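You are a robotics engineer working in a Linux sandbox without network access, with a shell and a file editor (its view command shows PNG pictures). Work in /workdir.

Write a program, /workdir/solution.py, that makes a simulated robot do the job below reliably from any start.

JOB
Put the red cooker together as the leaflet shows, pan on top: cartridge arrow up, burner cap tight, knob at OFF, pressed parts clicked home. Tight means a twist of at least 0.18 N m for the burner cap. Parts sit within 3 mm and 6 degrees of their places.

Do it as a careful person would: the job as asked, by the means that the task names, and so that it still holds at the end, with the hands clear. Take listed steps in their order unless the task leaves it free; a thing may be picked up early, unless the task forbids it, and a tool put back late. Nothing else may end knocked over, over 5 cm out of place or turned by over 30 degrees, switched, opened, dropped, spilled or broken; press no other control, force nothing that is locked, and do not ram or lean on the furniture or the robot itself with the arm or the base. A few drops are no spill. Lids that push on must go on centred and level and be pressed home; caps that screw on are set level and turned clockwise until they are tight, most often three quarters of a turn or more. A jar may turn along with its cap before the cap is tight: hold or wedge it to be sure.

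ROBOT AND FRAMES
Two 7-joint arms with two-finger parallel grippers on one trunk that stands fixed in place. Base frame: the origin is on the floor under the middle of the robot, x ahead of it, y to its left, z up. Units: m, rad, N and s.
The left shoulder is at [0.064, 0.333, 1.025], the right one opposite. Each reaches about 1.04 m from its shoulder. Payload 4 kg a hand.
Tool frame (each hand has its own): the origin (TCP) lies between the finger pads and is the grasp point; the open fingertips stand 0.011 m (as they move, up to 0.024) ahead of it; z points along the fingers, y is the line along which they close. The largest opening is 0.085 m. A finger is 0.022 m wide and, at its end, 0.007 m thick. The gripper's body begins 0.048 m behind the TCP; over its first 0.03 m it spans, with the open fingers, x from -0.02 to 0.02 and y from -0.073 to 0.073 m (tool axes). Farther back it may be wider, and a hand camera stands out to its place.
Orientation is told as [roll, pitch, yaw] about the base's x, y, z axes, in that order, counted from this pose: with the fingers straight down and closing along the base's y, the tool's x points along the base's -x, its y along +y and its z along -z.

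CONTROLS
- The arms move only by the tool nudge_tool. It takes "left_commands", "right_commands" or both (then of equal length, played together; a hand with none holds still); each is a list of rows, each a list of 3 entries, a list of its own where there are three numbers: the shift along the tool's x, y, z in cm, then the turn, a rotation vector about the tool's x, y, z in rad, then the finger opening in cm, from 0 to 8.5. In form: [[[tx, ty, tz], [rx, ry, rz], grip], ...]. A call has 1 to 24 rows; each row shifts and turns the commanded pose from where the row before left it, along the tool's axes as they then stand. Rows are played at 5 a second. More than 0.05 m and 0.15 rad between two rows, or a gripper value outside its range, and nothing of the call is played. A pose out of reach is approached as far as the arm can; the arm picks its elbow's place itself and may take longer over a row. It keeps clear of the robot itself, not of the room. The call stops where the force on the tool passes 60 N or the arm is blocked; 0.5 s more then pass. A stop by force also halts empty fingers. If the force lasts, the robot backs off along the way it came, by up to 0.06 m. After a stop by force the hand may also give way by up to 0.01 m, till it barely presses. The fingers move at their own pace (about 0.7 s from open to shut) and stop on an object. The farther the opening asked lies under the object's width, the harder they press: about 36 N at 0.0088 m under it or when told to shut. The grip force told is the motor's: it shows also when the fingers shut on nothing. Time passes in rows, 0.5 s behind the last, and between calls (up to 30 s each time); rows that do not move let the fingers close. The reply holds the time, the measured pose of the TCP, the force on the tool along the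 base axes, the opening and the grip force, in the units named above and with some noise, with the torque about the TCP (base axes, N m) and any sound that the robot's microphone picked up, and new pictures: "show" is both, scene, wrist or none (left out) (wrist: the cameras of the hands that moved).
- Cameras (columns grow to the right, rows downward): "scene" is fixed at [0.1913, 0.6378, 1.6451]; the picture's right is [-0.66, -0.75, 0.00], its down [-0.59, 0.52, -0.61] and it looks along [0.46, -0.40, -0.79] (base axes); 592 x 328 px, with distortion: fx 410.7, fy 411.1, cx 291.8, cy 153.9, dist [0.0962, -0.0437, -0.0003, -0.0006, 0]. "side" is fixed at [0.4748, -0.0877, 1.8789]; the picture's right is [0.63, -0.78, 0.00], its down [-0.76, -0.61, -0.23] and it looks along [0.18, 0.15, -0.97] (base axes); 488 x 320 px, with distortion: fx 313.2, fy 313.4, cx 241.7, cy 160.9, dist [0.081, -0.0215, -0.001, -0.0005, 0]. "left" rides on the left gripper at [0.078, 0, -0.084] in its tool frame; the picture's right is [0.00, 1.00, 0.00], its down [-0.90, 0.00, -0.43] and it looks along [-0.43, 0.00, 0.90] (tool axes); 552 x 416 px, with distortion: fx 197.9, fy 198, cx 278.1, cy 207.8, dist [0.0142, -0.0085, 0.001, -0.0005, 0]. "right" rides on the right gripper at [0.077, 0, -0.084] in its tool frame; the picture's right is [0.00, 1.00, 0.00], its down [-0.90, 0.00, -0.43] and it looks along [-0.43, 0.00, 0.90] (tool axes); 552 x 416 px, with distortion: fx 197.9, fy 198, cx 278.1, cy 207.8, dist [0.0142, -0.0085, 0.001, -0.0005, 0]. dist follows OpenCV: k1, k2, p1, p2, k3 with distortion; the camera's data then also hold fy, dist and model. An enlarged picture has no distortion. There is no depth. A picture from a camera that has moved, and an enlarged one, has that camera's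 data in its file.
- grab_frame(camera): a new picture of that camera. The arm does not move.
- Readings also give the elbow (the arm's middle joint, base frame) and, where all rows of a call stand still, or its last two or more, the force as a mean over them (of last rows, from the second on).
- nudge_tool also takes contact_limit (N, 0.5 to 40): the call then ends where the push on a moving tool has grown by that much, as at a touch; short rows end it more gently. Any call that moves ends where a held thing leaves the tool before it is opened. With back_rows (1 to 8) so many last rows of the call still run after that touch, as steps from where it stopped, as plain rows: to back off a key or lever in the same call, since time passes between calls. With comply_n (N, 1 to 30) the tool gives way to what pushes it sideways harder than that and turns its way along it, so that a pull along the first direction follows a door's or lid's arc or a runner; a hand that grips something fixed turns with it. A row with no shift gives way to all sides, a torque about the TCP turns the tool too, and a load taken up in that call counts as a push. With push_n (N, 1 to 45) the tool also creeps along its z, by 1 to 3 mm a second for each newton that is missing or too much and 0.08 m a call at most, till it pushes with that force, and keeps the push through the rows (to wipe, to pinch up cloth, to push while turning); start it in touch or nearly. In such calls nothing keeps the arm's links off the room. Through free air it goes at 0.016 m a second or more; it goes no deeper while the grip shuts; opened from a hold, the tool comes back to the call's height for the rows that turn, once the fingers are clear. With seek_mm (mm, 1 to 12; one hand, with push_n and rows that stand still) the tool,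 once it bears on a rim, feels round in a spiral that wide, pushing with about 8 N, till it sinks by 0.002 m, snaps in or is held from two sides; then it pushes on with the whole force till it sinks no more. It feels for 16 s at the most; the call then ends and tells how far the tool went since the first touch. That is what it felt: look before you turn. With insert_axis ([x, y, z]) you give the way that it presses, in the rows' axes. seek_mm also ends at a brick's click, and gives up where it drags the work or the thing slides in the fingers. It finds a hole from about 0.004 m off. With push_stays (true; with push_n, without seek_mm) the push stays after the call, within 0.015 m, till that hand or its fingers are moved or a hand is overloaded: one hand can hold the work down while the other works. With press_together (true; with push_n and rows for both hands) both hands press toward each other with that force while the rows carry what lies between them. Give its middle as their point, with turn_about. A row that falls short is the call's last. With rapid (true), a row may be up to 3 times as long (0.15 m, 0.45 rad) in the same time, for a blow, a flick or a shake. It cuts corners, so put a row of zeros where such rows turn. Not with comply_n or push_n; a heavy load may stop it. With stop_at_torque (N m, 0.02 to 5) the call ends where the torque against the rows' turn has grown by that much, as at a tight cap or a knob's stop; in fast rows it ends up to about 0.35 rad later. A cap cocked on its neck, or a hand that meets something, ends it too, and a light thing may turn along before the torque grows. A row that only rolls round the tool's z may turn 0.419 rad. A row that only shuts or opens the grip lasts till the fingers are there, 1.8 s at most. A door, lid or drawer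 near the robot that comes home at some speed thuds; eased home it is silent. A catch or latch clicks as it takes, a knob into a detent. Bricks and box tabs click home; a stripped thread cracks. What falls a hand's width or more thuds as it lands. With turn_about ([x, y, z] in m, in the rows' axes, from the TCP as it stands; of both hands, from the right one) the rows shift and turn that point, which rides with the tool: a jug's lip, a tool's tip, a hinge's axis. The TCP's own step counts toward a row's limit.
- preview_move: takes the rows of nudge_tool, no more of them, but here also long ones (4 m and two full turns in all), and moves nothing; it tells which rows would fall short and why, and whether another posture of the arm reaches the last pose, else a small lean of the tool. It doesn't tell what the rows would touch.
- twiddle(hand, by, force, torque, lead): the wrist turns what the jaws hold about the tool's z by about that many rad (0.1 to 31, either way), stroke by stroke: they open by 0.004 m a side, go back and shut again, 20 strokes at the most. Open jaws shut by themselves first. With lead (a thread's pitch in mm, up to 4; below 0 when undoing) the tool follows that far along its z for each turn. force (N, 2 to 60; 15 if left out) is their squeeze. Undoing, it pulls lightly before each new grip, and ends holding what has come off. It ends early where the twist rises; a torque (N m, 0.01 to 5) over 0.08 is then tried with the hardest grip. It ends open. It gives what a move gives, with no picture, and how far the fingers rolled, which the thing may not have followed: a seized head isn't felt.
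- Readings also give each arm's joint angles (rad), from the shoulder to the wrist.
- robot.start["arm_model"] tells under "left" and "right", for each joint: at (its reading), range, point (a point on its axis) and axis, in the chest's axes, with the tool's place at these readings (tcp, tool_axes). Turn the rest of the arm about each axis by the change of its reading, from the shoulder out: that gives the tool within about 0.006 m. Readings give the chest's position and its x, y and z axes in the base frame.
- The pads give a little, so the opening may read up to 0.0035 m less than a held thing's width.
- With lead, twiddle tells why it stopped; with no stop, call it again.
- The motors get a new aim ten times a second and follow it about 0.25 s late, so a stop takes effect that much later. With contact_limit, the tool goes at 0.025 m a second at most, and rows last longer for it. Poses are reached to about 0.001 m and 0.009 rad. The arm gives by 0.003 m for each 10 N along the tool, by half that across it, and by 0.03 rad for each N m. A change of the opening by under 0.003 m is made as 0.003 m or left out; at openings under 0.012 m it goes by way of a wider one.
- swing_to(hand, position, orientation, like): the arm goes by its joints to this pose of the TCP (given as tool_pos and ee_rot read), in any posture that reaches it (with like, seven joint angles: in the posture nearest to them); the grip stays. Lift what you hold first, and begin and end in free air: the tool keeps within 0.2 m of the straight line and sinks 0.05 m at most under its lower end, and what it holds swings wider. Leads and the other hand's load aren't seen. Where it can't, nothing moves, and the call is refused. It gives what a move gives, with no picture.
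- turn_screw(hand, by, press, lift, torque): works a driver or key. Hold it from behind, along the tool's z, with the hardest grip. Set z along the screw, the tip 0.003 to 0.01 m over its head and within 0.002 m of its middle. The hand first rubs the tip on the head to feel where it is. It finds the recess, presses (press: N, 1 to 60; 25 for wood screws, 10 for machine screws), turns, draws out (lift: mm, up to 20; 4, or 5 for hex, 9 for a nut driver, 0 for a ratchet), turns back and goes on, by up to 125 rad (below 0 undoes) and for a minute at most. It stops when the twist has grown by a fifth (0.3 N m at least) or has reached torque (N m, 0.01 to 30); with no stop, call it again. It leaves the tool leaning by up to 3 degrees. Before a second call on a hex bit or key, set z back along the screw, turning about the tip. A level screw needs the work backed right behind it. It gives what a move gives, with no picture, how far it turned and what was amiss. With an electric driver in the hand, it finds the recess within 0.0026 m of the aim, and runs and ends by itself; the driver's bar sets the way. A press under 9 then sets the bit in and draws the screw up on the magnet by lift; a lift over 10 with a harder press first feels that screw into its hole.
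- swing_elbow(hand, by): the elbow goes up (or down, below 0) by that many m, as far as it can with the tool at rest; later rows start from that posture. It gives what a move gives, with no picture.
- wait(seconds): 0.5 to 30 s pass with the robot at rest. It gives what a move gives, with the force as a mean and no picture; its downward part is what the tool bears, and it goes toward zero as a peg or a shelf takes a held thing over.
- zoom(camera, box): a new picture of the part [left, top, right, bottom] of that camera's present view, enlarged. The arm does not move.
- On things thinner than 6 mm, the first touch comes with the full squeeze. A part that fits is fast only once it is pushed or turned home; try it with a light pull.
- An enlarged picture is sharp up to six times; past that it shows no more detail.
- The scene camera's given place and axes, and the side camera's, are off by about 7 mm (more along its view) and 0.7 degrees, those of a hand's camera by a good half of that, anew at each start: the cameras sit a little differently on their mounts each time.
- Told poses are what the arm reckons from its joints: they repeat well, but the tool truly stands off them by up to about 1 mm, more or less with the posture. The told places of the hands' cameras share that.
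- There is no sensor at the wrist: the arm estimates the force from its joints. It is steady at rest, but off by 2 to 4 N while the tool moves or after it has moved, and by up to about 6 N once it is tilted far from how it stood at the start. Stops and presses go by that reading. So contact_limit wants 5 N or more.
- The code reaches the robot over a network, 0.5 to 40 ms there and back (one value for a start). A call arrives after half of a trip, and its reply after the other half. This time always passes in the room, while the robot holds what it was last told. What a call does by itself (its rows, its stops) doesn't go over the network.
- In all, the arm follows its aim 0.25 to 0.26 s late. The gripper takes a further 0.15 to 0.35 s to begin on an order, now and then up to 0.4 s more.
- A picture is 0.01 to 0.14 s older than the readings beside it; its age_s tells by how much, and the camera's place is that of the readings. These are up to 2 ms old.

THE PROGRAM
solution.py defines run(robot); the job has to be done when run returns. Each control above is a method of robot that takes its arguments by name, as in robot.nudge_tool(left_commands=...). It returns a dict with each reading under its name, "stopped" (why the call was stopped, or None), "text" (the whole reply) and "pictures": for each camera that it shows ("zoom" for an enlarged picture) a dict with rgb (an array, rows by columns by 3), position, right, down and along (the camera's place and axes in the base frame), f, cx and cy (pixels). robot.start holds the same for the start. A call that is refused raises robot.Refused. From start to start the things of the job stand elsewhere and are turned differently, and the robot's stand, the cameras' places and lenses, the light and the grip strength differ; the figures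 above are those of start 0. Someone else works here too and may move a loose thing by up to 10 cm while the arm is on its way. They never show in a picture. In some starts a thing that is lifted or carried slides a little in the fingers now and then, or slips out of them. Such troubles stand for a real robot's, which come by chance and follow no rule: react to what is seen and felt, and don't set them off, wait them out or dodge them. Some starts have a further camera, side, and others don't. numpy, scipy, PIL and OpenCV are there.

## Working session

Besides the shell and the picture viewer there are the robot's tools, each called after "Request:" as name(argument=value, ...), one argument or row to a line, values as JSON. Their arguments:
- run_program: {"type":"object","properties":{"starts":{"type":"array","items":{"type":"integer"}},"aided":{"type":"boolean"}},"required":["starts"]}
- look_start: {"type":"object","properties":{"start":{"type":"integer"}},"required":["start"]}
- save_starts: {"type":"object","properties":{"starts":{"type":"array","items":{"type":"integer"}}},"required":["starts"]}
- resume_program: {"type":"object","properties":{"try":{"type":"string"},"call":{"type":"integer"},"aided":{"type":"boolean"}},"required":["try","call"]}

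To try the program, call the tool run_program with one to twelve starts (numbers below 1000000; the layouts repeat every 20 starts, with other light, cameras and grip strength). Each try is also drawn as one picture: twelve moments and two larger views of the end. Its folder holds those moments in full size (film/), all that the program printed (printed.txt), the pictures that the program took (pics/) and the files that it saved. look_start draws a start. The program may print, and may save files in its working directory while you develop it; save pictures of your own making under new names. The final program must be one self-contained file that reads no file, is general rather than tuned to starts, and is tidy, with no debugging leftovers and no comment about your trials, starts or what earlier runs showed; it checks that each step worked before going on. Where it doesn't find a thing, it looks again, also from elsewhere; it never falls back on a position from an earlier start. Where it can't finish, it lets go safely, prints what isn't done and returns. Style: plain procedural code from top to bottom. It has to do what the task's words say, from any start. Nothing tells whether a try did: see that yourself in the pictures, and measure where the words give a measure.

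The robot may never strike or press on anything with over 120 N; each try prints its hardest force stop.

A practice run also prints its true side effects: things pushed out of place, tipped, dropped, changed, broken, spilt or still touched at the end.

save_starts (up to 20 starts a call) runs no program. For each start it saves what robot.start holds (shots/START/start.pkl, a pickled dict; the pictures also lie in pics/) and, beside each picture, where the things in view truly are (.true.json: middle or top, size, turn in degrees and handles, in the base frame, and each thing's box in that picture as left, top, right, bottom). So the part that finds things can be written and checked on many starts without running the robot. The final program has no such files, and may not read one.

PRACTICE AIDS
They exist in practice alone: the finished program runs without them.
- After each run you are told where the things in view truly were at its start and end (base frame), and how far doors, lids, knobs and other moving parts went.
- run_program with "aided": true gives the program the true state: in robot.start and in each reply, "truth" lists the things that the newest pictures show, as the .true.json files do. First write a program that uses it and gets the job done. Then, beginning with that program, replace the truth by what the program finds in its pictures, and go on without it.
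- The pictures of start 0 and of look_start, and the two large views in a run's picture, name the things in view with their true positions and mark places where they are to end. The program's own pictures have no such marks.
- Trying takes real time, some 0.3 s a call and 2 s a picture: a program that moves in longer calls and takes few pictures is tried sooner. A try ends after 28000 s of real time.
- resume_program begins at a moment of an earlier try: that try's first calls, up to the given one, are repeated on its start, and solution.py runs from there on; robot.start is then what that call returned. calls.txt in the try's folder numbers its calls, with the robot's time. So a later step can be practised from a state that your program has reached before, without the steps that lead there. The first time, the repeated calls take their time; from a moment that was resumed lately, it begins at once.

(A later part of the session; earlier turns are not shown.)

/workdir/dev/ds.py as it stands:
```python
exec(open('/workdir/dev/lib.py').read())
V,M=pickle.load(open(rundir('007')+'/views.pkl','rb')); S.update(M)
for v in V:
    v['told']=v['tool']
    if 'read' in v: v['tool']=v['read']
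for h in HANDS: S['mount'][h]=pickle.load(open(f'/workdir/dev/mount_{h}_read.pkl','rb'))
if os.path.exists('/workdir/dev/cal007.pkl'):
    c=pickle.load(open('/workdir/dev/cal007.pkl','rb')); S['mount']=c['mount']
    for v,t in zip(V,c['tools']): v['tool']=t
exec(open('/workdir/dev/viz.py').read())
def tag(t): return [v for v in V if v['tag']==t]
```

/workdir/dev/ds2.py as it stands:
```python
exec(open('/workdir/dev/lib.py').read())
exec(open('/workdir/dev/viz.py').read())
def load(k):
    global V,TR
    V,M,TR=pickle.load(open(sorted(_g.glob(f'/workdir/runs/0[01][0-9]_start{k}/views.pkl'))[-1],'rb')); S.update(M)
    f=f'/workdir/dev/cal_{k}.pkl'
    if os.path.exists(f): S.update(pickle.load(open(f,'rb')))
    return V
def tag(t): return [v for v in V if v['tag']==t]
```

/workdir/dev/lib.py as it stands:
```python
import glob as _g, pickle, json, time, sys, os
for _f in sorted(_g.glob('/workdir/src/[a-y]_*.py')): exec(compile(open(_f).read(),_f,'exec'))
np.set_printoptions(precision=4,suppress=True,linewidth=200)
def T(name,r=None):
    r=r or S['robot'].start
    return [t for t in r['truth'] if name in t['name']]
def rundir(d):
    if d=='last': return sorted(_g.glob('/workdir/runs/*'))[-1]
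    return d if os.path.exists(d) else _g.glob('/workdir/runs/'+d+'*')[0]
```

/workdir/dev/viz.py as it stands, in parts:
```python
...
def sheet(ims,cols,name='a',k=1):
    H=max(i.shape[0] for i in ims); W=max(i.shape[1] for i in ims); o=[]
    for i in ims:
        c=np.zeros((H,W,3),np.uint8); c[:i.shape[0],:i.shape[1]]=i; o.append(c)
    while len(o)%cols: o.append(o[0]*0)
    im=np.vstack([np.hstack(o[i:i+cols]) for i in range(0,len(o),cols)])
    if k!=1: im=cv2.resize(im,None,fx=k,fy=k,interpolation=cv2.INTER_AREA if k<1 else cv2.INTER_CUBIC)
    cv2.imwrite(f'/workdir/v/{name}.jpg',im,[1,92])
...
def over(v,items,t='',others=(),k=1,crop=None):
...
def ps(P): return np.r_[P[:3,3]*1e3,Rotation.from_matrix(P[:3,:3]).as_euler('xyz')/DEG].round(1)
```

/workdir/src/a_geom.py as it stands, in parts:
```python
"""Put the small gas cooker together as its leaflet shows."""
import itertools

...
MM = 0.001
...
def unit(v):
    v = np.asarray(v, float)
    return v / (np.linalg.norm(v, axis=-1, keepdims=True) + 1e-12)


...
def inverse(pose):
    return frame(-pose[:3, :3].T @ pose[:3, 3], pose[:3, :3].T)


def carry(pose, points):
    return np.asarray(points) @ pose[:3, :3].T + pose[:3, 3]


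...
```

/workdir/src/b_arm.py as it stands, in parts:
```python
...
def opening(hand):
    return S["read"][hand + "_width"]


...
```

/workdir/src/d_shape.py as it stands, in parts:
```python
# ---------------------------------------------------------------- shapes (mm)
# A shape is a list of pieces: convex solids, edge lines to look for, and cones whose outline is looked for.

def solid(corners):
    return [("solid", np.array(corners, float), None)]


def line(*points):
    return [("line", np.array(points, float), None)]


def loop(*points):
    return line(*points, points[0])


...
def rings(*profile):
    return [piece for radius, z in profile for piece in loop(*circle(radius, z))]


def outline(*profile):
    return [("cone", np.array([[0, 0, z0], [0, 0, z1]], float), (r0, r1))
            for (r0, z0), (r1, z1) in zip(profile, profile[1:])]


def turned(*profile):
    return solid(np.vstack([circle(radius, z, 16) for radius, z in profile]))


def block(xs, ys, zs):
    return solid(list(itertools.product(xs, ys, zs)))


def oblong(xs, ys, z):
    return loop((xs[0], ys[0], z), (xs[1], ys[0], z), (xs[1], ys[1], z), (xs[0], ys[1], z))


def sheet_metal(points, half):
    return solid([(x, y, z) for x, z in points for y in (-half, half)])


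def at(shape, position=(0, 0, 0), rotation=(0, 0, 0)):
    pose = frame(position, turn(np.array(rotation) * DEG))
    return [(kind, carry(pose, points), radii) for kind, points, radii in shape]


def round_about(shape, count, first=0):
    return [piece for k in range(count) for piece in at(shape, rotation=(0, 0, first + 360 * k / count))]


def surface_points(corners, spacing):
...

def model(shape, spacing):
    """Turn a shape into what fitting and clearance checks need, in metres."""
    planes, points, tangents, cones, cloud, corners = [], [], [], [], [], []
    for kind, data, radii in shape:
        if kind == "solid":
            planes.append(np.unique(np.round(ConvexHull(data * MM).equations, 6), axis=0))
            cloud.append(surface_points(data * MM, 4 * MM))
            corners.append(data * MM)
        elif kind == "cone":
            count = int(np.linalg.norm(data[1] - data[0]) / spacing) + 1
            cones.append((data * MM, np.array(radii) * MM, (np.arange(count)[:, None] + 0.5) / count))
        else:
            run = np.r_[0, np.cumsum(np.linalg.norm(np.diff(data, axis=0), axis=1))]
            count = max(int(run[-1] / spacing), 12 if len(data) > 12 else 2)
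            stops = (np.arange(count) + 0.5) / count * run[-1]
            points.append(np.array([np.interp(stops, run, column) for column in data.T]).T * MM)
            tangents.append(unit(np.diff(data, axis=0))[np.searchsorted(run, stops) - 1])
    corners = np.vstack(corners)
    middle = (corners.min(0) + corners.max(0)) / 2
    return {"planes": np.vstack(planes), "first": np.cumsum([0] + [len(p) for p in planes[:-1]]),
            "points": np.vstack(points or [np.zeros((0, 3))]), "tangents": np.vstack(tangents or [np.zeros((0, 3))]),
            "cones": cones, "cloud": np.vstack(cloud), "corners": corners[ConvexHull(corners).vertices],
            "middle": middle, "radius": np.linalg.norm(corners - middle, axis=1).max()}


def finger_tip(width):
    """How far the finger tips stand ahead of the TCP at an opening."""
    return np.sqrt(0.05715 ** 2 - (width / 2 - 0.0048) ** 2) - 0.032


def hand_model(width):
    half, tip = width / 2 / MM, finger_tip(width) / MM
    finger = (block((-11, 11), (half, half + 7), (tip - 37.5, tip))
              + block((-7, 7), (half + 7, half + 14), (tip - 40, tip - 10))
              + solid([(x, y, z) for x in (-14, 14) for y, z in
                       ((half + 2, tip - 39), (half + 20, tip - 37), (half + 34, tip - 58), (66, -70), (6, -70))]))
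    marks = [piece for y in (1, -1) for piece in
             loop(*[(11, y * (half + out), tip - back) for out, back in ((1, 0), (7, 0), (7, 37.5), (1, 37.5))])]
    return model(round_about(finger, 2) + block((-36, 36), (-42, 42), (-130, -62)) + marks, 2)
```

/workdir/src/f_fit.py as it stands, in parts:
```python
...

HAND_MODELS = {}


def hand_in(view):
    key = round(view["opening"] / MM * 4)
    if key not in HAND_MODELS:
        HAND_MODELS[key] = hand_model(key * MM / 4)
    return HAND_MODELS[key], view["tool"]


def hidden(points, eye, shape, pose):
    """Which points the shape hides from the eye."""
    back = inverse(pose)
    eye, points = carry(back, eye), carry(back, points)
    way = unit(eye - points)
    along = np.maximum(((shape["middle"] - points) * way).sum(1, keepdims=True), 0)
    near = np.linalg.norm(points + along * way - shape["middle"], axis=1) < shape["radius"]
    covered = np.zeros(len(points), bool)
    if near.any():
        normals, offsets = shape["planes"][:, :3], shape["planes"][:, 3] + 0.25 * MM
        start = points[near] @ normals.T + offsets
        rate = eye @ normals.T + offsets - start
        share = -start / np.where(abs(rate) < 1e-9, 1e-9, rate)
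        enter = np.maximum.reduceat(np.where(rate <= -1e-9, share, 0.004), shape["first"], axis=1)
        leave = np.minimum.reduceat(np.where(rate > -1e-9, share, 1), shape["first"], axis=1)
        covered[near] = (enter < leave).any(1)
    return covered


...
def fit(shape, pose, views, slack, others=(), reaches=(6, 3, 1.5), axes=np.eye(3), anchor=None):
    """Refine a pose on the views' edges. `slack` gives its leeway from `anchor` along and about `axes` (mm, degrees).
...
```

```bash
cd /workdir
python3 - <<'E'
s=open('src/d_shape.py').read()
s=s.replace('''# A shape is a list of pieces: convex solids, edge lines to look for, and cones whose outline is looked for.
''','''# A shape is a list of pieces: convex solids, edge lines, cones whose outline shows, and spots of known colour.
''')
s=s.replace('''def turned(''','''def painted(colour, lines):
    return [("paint", points, colour) for _, points, _ in lines]


def turned(''')
s=s.replace('return [(kind, carry(pose, points), radii) for kind, points, radii in shape]','return [(kind, carry(pose, points), extra) for kind, points, extra in shape]')
a=s.index('def model(')
s=s[:a]+'''def model(shape, spacing):
    """Turn a shape into what fitting and clearance checks need, in metres."""
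    solids = [data * MM for kind, data, _ in shape if kind == "solid"]
    planes = [np.unique(np.round(ConvexHull(corners).equations, 6), axis=0) for corners in solids]
    corners = np.vstack(solids)
    middle = (corners.min(0) + corners.max(0)) / 2
    made = {"planes": np.vstack(planes), "first": np.cumsum([0] + [len(p) for p in planes[:-1]]), "solids": solids,
            "corners": corners, "middle": middle, "radius": np.linalg.norm(corners - middle, axis=1).max(), "cones": [],
            "points": np.zeros((0, 3)), "tangents": np.zeros((0, 3)), "spots": np.zeros((0, 3)), "colours": np.zeros(0, int)}
    for kind, data, extra in shape:
        run = np.r_[0, np.cumsum(np.linalg.norm(np.diff(data, axis=0), axis=1))]
        count = max(int(run[-1] / spacing / (2 if kind == "paint" else 1)), 12 if len(data) > 12 else 2)
        shares = (np.arange(count) + 0.5) / count
        points = np.array([np.interp(shares * run[-1], run, column) for column in data.T]).T * MM
        if kind == "cone":
            made["cones"].append((data * MM, np.array(extra) * MM, shares[:, None]))
        elif kind == "line":
            tangents = unit(np.diff(data, axis=0))[np.searchsorted(run, shares * run[-1]) - 1]
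            made.update(points=np.r_[made["points"], points], tangents=np.r_[made["tangents"], tangents])
        elif kind == "paint":
            made.update(spots=np.r_[made["spots"], points], colours=np.r_[made["colours"], [extra] * count])
    return made


def cloud(shape):
    if "cloud" not in shape:
        shape["cloud"] = np.vstack([surface_points(corners, 4 * MM) for corners in shape["solids"]])
    return shape["cloud"]


def finger_tip(width):
    """How far the finger tips stand ahead of the TCP at an opening."""
    return np.sqrt(0.05715 ** 2 - (width / 2 - 0.0048) ** 2) - 0.0325


@functools.lru_cache(maxsize=None)
def hand_model(millimetres):
    half, tip = millimetres / 2, finger_tip(millimetres * MM) / MM
    knuckle = (63 + half * 0.25, -62 - half * 0.65)
    finger = (solid([(x * side, y, tip - back) for x, back in ((8.5, 0), (11, 2.5), (11, 37.5))
                     for side in (-1, 1) for y in (half, half + 7)])
              + block((-7.5, 7.5), (half + 7, half + 13.5), (tip - 40, tip - 6))
              + solid([(x, y, z) for x in (-14, 14) for y, z in
                       ((half + 2, tip - 38), (half + 31, tip - 43), (half + 33, tip - 52), knuckle, (50, -85), (30, -75))])
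              + solid([(x, y, z) for x in (-19, 19) for y, z in
                       ((half + 1, tip - 56), (half + 8, tip - 60), (20, -72), (6, -60))]))
    body = (block((-20, 20), (-38, 38), (-100, -60)) + block((-15, 15), (-22, 22), (-60, -48))
            + turned((39, -98), (39, -240), (50, -360)) + block((-56, -30), (-19, 19), (-121, -79))
            + block((35, 84), (-46, 46), (-163, -139))
            + solid([(x, y, z) for x, z in ((63, -93), (90, -80), (101, -103), (74, -116)) for y in (-22, 22)]))
    marks = [piece for y in (1, -1) for piece in
             line(*[(11, y * (half + out), tip - back) for out, back in ((1.4, 4), (1.4, 37.5), (7, 37.5), (7, 4))])
             + line((8, y * half, tip), (-8, y * half, tip)) + line((-11, y * half, tip - 4), (-11, y * half, tip - 35))]
    return model(round_about(finger, 2) + body + marks, 1.5)
'''
open('src/d_shape.py','w').write(s)
s=open('src/a_geom.py').read()
s=s.replace('import itertools','import functools\nimport itertools')
open('src/a_geom.py','w').write(s)
E
cat > src/e_parts.py <<'E'


# ---------------------------------------------------------------- the cooker's parts (mm)
# A part's z runs along its axis, from its foot. The case and the board have x to their back and y to their left.

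WOOD, GREEN, RED, ORANGE, GOLD, BLUE, DARK, LIGHT = range(8)
BURNER, SOCKET, LOCK_PEG, KNOB_PEG, BAY_AXIS = (0, 55), (-36.5, 55), (-79.6, -65.7), (-77.1, -117.2), -95
DECK, WELL_FLOOR, BOARD_THICKNESS = 60.8, 39.4, 12
RACK = [(-5 + 45 * k, 206) for k in range(4)]

PEG = turned((3.9, DECK), (3.9, 71), (2.5, 74.6)) + outline((3.9, DECK), (3.9, 71)) + rings((2.5, 74.6))
CASE = (block((-102, 102), (-42, 150), (7, WELL_FLOOR))
        + block((-102, -86), (-42, 150), (7, DECK)) + block((86, 102), (-42, 150), (7, DECK))
        + block((-86, 86), (141, 150), (7, DECK)) + block((-86, 86), (-42, -31), (7, DECK))
        + block((-102, -56.5), (-150, -42), (7, DECK)) + block((92.5, 102), (-150, -42), (7, DECK))
        + block((-56.5, 92.5), (-150, -148), (7, 46)) + block((-56.5, 92.5), (-148, -142), (7, 38))
        + block((-56.5, 92.5), (-48, -42), (7, 38)) + block((-56.5, 92.5), (-150, -42), (7, 11))
        + loop(*[(x, y, DECK) for x, y in ((92.5, -150), (101.7, -150), (101.7, 150), (-101.7, 150),
                                           (-101.7, -150), (-56.5, -150), (-56.5, -42), (92.5, -42))])
        + oblong((-86, 86), (-31, 141), DECK) + oblong((-86, 86), (-31, 141), WELL_FLOOR)
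        + oblong((-101.7, 101.7), (-150, 150), 7)
        + [piece for x in (-101.7, 101.7) for y in (-150, 150) for piece in line((x, y, 7), (x, y, DECK))]
        + at(turned((22, WELL_FLOOR), (22, 45)) + turned((9, 45), (9, 67), (7, 71)) + turned((4, 71), (4, 81), (3, 83))
             + outline((9, 45), (9, 67)) + outline((4, 71), (4, 81))
             + rings((22, WELL_FLOOR), (22, 45.3), (7, 71), (3, 83)), (*BURNER, 0))
        + at(turned((9.2, WELL_FLOOR), (9.2, 48.5)) + outline((9.2, WELL_FLOOR), (9.2, 48))
             + rings((8.7, 49), (7.5, 49)), (*SOCKET, 0))
        + at(PEG, (*LOCK_PEG, 0)) + at(PEG, (*KNOB_PEG, 0))
        + painted(RED, line((97, -145, DECK), (97, 146, DECK), (-97, 146, DECK), (-97, -145, DECK))
                  + line((-65, -145, DECK), (-65, -37, DECK), (90, -37, DECK)))
        + painted(LIGHT, oblong((-65, 65), (-10, 120), WELL_FLOOR)))

BOARD = (block((-165, 165), (-460, 460), (-BOARD_THICKNESS, 0)) + oblong((-165, 165), (-460, 460), 0)
         + painted(WOOD, oblong((-155, 155), (-450, 450), 0)) + painted(GREEN, oblong((-180, 180), (-475, 475), -BOARD_THICKNESS)))
FIXTURES = ([piece for x, y in RACK for piece in block((x - 5.5, x + 5.5), (y - 31, y + 8), (0, 10))]
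            + at(turned((10.5, 0), (10.5, 14)), (-61, 210, 0))
            + [piece for y in (-272, -222) for piece in block((-122, -50), (y - 4, y + 4), (0, 12))])
LEAFLET_SIDE = solid([(x, y, z) for x, z in ((228, 0), (228, 45), (300, 250), (310, 0)) for y in (-300, 300)])

PIN = (turned((4.8, 0), (6, 2), (6, 32), (3.9, 35)) + turned((1, 35), (1, 40))
       + outline((4.8, 0), (6, 2), (6, 32), (3.9, 35)) + outline((1, 35), (1, 40)) + rings((4.8, 0), (3.9, 35))
       + painted(LIGHT, rings((6, 6), (6, 17), (6, 28))))
DRUM = (turned((26, 0), (26, 26)) + outline((26, 0), (26, 25)) + rings((26, 0), (25.6, 26), (9.7, 26), (9.7, 0))
        + painted(LIGHT, rings((18, 26), (18, 0))))
CAP = (turned((27.7, 0), (27.7, 13.8), (3, 16)) + outline((27.7, 0), (27.7, 13)) + rings((27.7, 0), (27.3, 13.8))
       + painted(GOLD, rings((21, 14.5), (10, 15.5), (18, 0))))
LEVER = (turned((9, 0), (9, 24)) + outline((9, 0.5), (9, 23.5)) + rings((8.6, 0), (4.6, 0), (8.6, 24), (9, 14.8))
         + painted(BLUE, rings((9, 4), (9, 20), (5, 24), (7, 0))))
KNOB = (turned((16, 0), (16, 14)) + outline((16, 0), (16, 14)) + rings((16, 0), (15.7, 14), (4.6, 0))
        + block((-16, 16), (-4, 4), (14, 28)) + oblong((-16, 16), (-3.9, 3.9), 28)
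        + [piece for x in (-16, 16) for y in (-3.9, 3.9) for piece in line((x, y, 14), (x, y, 28))]
        + oblong((2, 16), (-1.7, 1.7), 28.2)
        + painted(DARK, rings((16, 7), (11, 0)) + line((-15, 0, 28), (0, 0, 28)) + line((-16, 0, 16), (-16, 0, 27)))
        + painted(LIGHT, line((3, 0, 28.2), (16, 0, 28.2))))

FLANGE = [(93, -86, 15), (93, 86, 15), (91, 91, 15), (86, 93, 15)]
SLOT = (block((60, 97), (-5.5, 5.5), (0, 12)) + oblong((63, 94), (-2.5, 2.5), 12) + oblong((60, 97), (-5.5, 5.5), 12))
PLATE = (round_about(block((80, 93), (-90, 90), (13, 15)) + block((79, 83), (-80, 80), (0, 14)) + line(*FLANGE), 4)
         + round_about(solid([(r * np.cos(a), r * np.sin(a), z) for r in (48, 80) for a in (-0.2, 0.2) for z in (0, 2.5)]), 16)
         + round_about(SLOT, 4, 45) + rings((47.2, 2.5)) + painted(DARK, oblong((-87, 87), (-87, 87), 15) + rings((56, 2.5))))

PRONG_TOP = [(-33, 45), (24, 45), (27, 50), (33, 50)]
PRONG_SIDE = [(-4, 0), (-4, 15), (-10, 15), (-10, 0), (-16, 0), (-16, 26), (-33, 39), *PRONG_TOP, (30, 15), (26, 15), (26, 0)]
PRONG = (sheet_metal([(-16, 15), (30, 15), (32.5, 45), (-16, 45)], 2) + sheet_metal([(-16, 26), (-16, 45), (-33, 45), (-33, 39)], 2)
         + sheet_metal([(24, 45), (27, 50), (33, 50), (32.5, 45)], 2)
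         + block((-16, -10), (-2, 2), (0, 15)) + block((-4, 26), (-2, 2), (0, 15))
         + [piece for y in (-2, 2) for piece in loop(*[(x, y, z) for x, z in PRONG_SIDE])]
         + [piece for x, z in PRONG_TOP for piece in line((x, -2, z), (x, 2, z))]
         + painted(LIGHT, line((-32, 0, 45), (22, 0, 45))))

ARROW = [(0, -3.3, 5), (0, -3.3, 77.5), (-1.3, -9.5, 77.5), (0, 0, 98.3), (-1.3, 9.5, 77.5), (0, 3.3, 77.5), (0, 3.3, 5)]
CARTRIDGE = (turned((32.5, 0), (32.5, 104), (14, 121)) + turned((14, 121), (16.3, 126)) + turned((2, 126), (2, 135))
             + outline((32.5, 0), (32.5, 103.7)) + outline((2, 127), (2, 135))
             + rings((32.5, 0), (32.5, 4.3), (32.5, 98.4), (16.3, 125.4))
             + painted(ORANGE, rings((32.5, 9), (32.5, 94)))
             + at(line(*ARROW) + painted(LIGHT, line((0, 0, 6), (0, 0, 92))), (32.5, 0, 0)))

HOOD = (block((-72.3, 72.3), (-50.8, 50.8), (24, 47)) + block((70, 72.3), (-50.8, 50.8), (0, 47))
        + block((-70.1, 72.3), (-50.8, -48), (0, 47)) + block((-70.1, 72.3), (48, 50.8), (0, 47))
        + block((-21.5, 21.5), (-7.7, 7.7), (47, 62.5)) + oblong((-21.5, 21.5), (-7.7, 7.7), 62)
        + oblong((-21.5, 21.5), (-7.7, 7.7), 47) + oblong((-72.3, 72.3), (-50.8, 50.8), 47)
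        + line((-70.1, -50.8, 0), (72.3, -50.8, 0), (72.3, 50.8, 0), (-70.1, 50.8, 0)) + line((-72.3, -50.8, 24), (-72.3, 50.8, 24))
        + [piece for y in (-50.8, 50.8) for piece in line((72.3, y, 0), (72.3, y, 47))
           + line((-72.3, y, 47), (-72.3, y, 24), (-70.1, y, 24), (-70.1, y, 0))]
        + painted(RED, oblong((-62, 62), (-41, 41), 47) + line((72.3, -40, 8), (72.3, 40, 8)))
        + painted(DARK, line((-18, 0, 62.5), (18, 0, 62.5))))

HANDLE_ROOT, HANDLE_RISE = (57.4, 0, 57.4), 15.8
PAN = (turned((55, 0), (56, 3))
       + round_about(solid([(r * np.cos(a), r * np.sin(a), z) for r, z in ((54, 0), (57, 0), (57.5, 65.5), (60.2, 65.5))
                            for a in (-np.pi / 24, np.pi / 24)]), 24)
       + rings((60.2, 65.5), (57.1, 65.5), (56.9, 1)) + outline((56.9, 1), (60.2, 65.5))
       + at(turned((8.4, 0), (10.5, 45), (10.5, 112)) + outline((8.4, 0), (10.5, 45), (10.5, 112)) + rings((10.5, 112))
            + painted(DARK, rings((9.5, 25), (10.5, 50), (10.5, 75), (10.5, 100))), HANDLE_ROOT, (0, 90 - HANDLE_RISE, 0)))

MODELS = {"case": model(CASE, 5), "board": model(BOARD, 12), "fixtures": model(FIXTURES + LEAFLET_SIDE, 5),
          "pin": model(PIN, 1.5), "drum": model(DRUM, 3), "cap": model(CAP, 3), "plate": model(PLATE, 4),
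          "prong": model(PRONG, 2), "cartridge": model(CARTRIDGE, 4), "hood": model(HOOD, 4),
          "lever": model(LEVER, 1.5), "knob": model(KNOB, 2), "pan": model(PAN, 5)}
E
python3 - <<'E'
s=open('/workdir/src/f_fit.py').read()
a=s.index('HAND_MODELS = {}'); b=s.index('def hidden')
s=s[:a]+'''def hand_in(view):
    return hand_model(round(view["opening"] / MM)), view["tool"]


'''+s[b:]
open('/workdir/src/f_fit.py','w').write(s)
E
cat > dev/t1.py <<'E'
exec(open('/workdir/dev/ds.py').read())
ims=[]
H=tag('hand')
for i in (1,10,17):
    v=H[i]; ims.append(over(v,[hand_in(v)],k=1.3))
    P,s=fit(hand_in(v)[0],v['tool'],[v],[2,2,2,.01,.01,.01]); print(v['opening'],ps(inverse(v['tool'])@P),s)
for i in (0,3,4,6,7,9,13,16,19):
    v=H[i]; P,s=fit(hand_in(v)[0],v['tool'],[v],[2,2,2,.01,.01,.01]); print(v['opening'],ps(inverse(v['tool'])@P),s)
sheet(ims,3)
E
python3 dev/t1.py
```

```text
0.0851 [ 0.7 -0.2  0.3  0.   0.  -0. ] 0.8815774139082307
0.0403 [ 0.8 -0.3 -0.6 -0.   0.   0. ] 0.8305787102992837
0.0125 [ 0.5 -0.2 -3.8  0.   0.  -0. ] 0.7271270262917435
0.0851 [ 0.8 -0.3  0.2  0.   0.  -0. ] 0.8908771150766354
0.0704 [ 0.8 -0.3 -0.3  0.   0.   0. ] 0.9007974335401271
0.0704 [ 0.7 -0.2 -0.2  0.  -0.   0. ] 0.8845805183635723
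0.055 [ 0.9 -0.3 -0.5  0.   0.   0. ] 0.8883829597207712
0.055 [ 0.8 -0.2 -0.4 -0.   0.   0. ] 0.8689734281857349
0.0403 [ 0.9 -0.3 -0.7 -0.   0.   0. ] 0.8573176353056218
0.0253 [ 0.9 -0.2 -0.7  0.   0.  -0. ] 0.7869663409613508
0.0125 [ 0.7 -0.3 -3.8  0.   0.   0. ] 0.7950104900099159
0.0048 [-1.6 -0.1  1.6  0.  -0.  -0. ] 0.0
```

View /workdir/v/a.jpg

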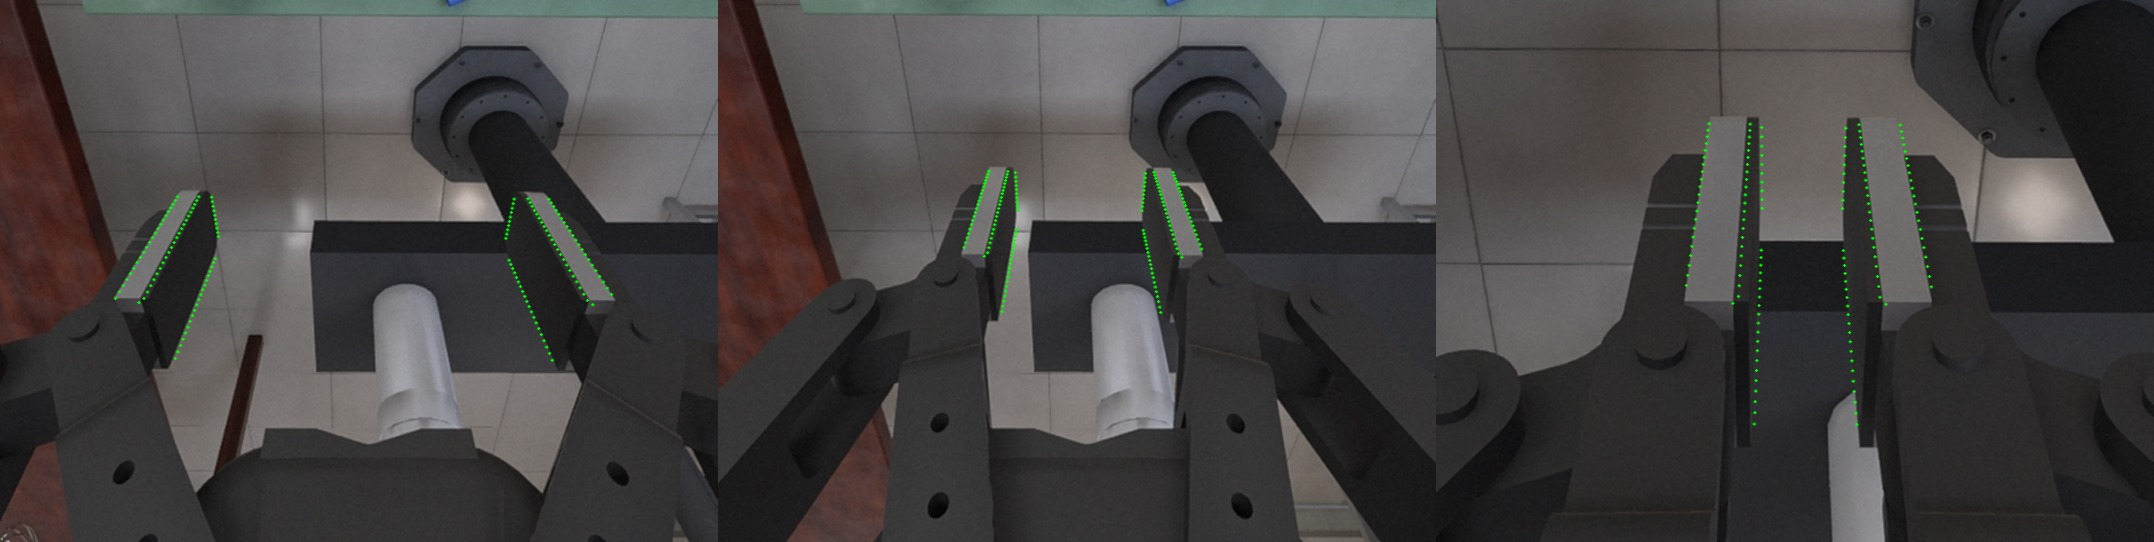

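```bash
cd /workdir; python3 - <<'E'
s=open('src/d_shape.py').read()
s=s.replace('(width / 2 - 0.0048) ** 2) - 0.0325','(width / 2 - 0.0062) ** 2) - 0.0333')
s=s.replace('((half + 2, tip - 38), (half + 31, tip - 43)','((half + 2, tip - 43), (half + 14, tip - 38), (half + 31, tip - 43)')
s=s.replace('(tip - 40, tip - 6))','(tip - 43, tip - 6))')
open('src/d_shape.py','w').write(s)
E
cat > dev/t1.py <<'E'
exec(open('/workdir/dev/ds2.py').read())
import matplotlib
E
python3 dev/t1.py; cat > dev/t1.py <<'E'
exec(open('/workdir/dev/ds2.py').read())
# chroma scatter: x=log(r/g), y=log(b/g), per start
ims=[]
for k in (1,2,6,9):
    load(k)
    for h in HANDS:
        im=np.zeros((440,440,3),np.float32); cnt=np.zeros((440,440),np.float32)
        for v in V:
            if v['hand']!=h or v['tag'] in('pad','all'): continue
            c=cv2.blur(v['rgb'].astype(np.float32),(3,3))[::2,::2].reshape(-1,3)
            x=np.log((c[:,0]+12)/(c[:,1]+12)); y=np.log((c[:,2]+12)/(c[:,1]+12))
            i=np.clip((y*150+260).astype(int),0,439); j=np.clip((x*150+150).astype(int),0,439)
            np.add.at(im,(i,j),c); np.add.at(cnt,(i,j),1)
        im=(im/np.maximum(cnt,1)[...,None]*np.clip(np.log(cnt+1)/3,0,1)[...,None]+60*(cnt==0)[...,None]*np.array([0,0,0.5]))[...,::-1].astype(np.uint8).copy()
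        for t in np.arange(-1.5,2,0.5):
            cv2.line(im,(int(t*150+150),0),(int(t*150+150),440),(90,90,90)); cv2.line(im,(0,int(t*150+260)),(440,int(t*150+260)),(90,90,90))
            cv2.putText(im,str(t),(int(t*150+150),12),0,.4,(255,255,255)); cv2.putText(im,str(t),(0,int(t*150+260)),0,.4,(255,255,255))
        ims.append(im)
sheet(ims,4)
E
python3 dev/t1.py
```

```text
Traceback (most recent call last):
  File "/workdir/dev/t1.py", line 2, in <module>
    import matplotlib
ModuleNotFoundError: No module named 'matplotlib'
```

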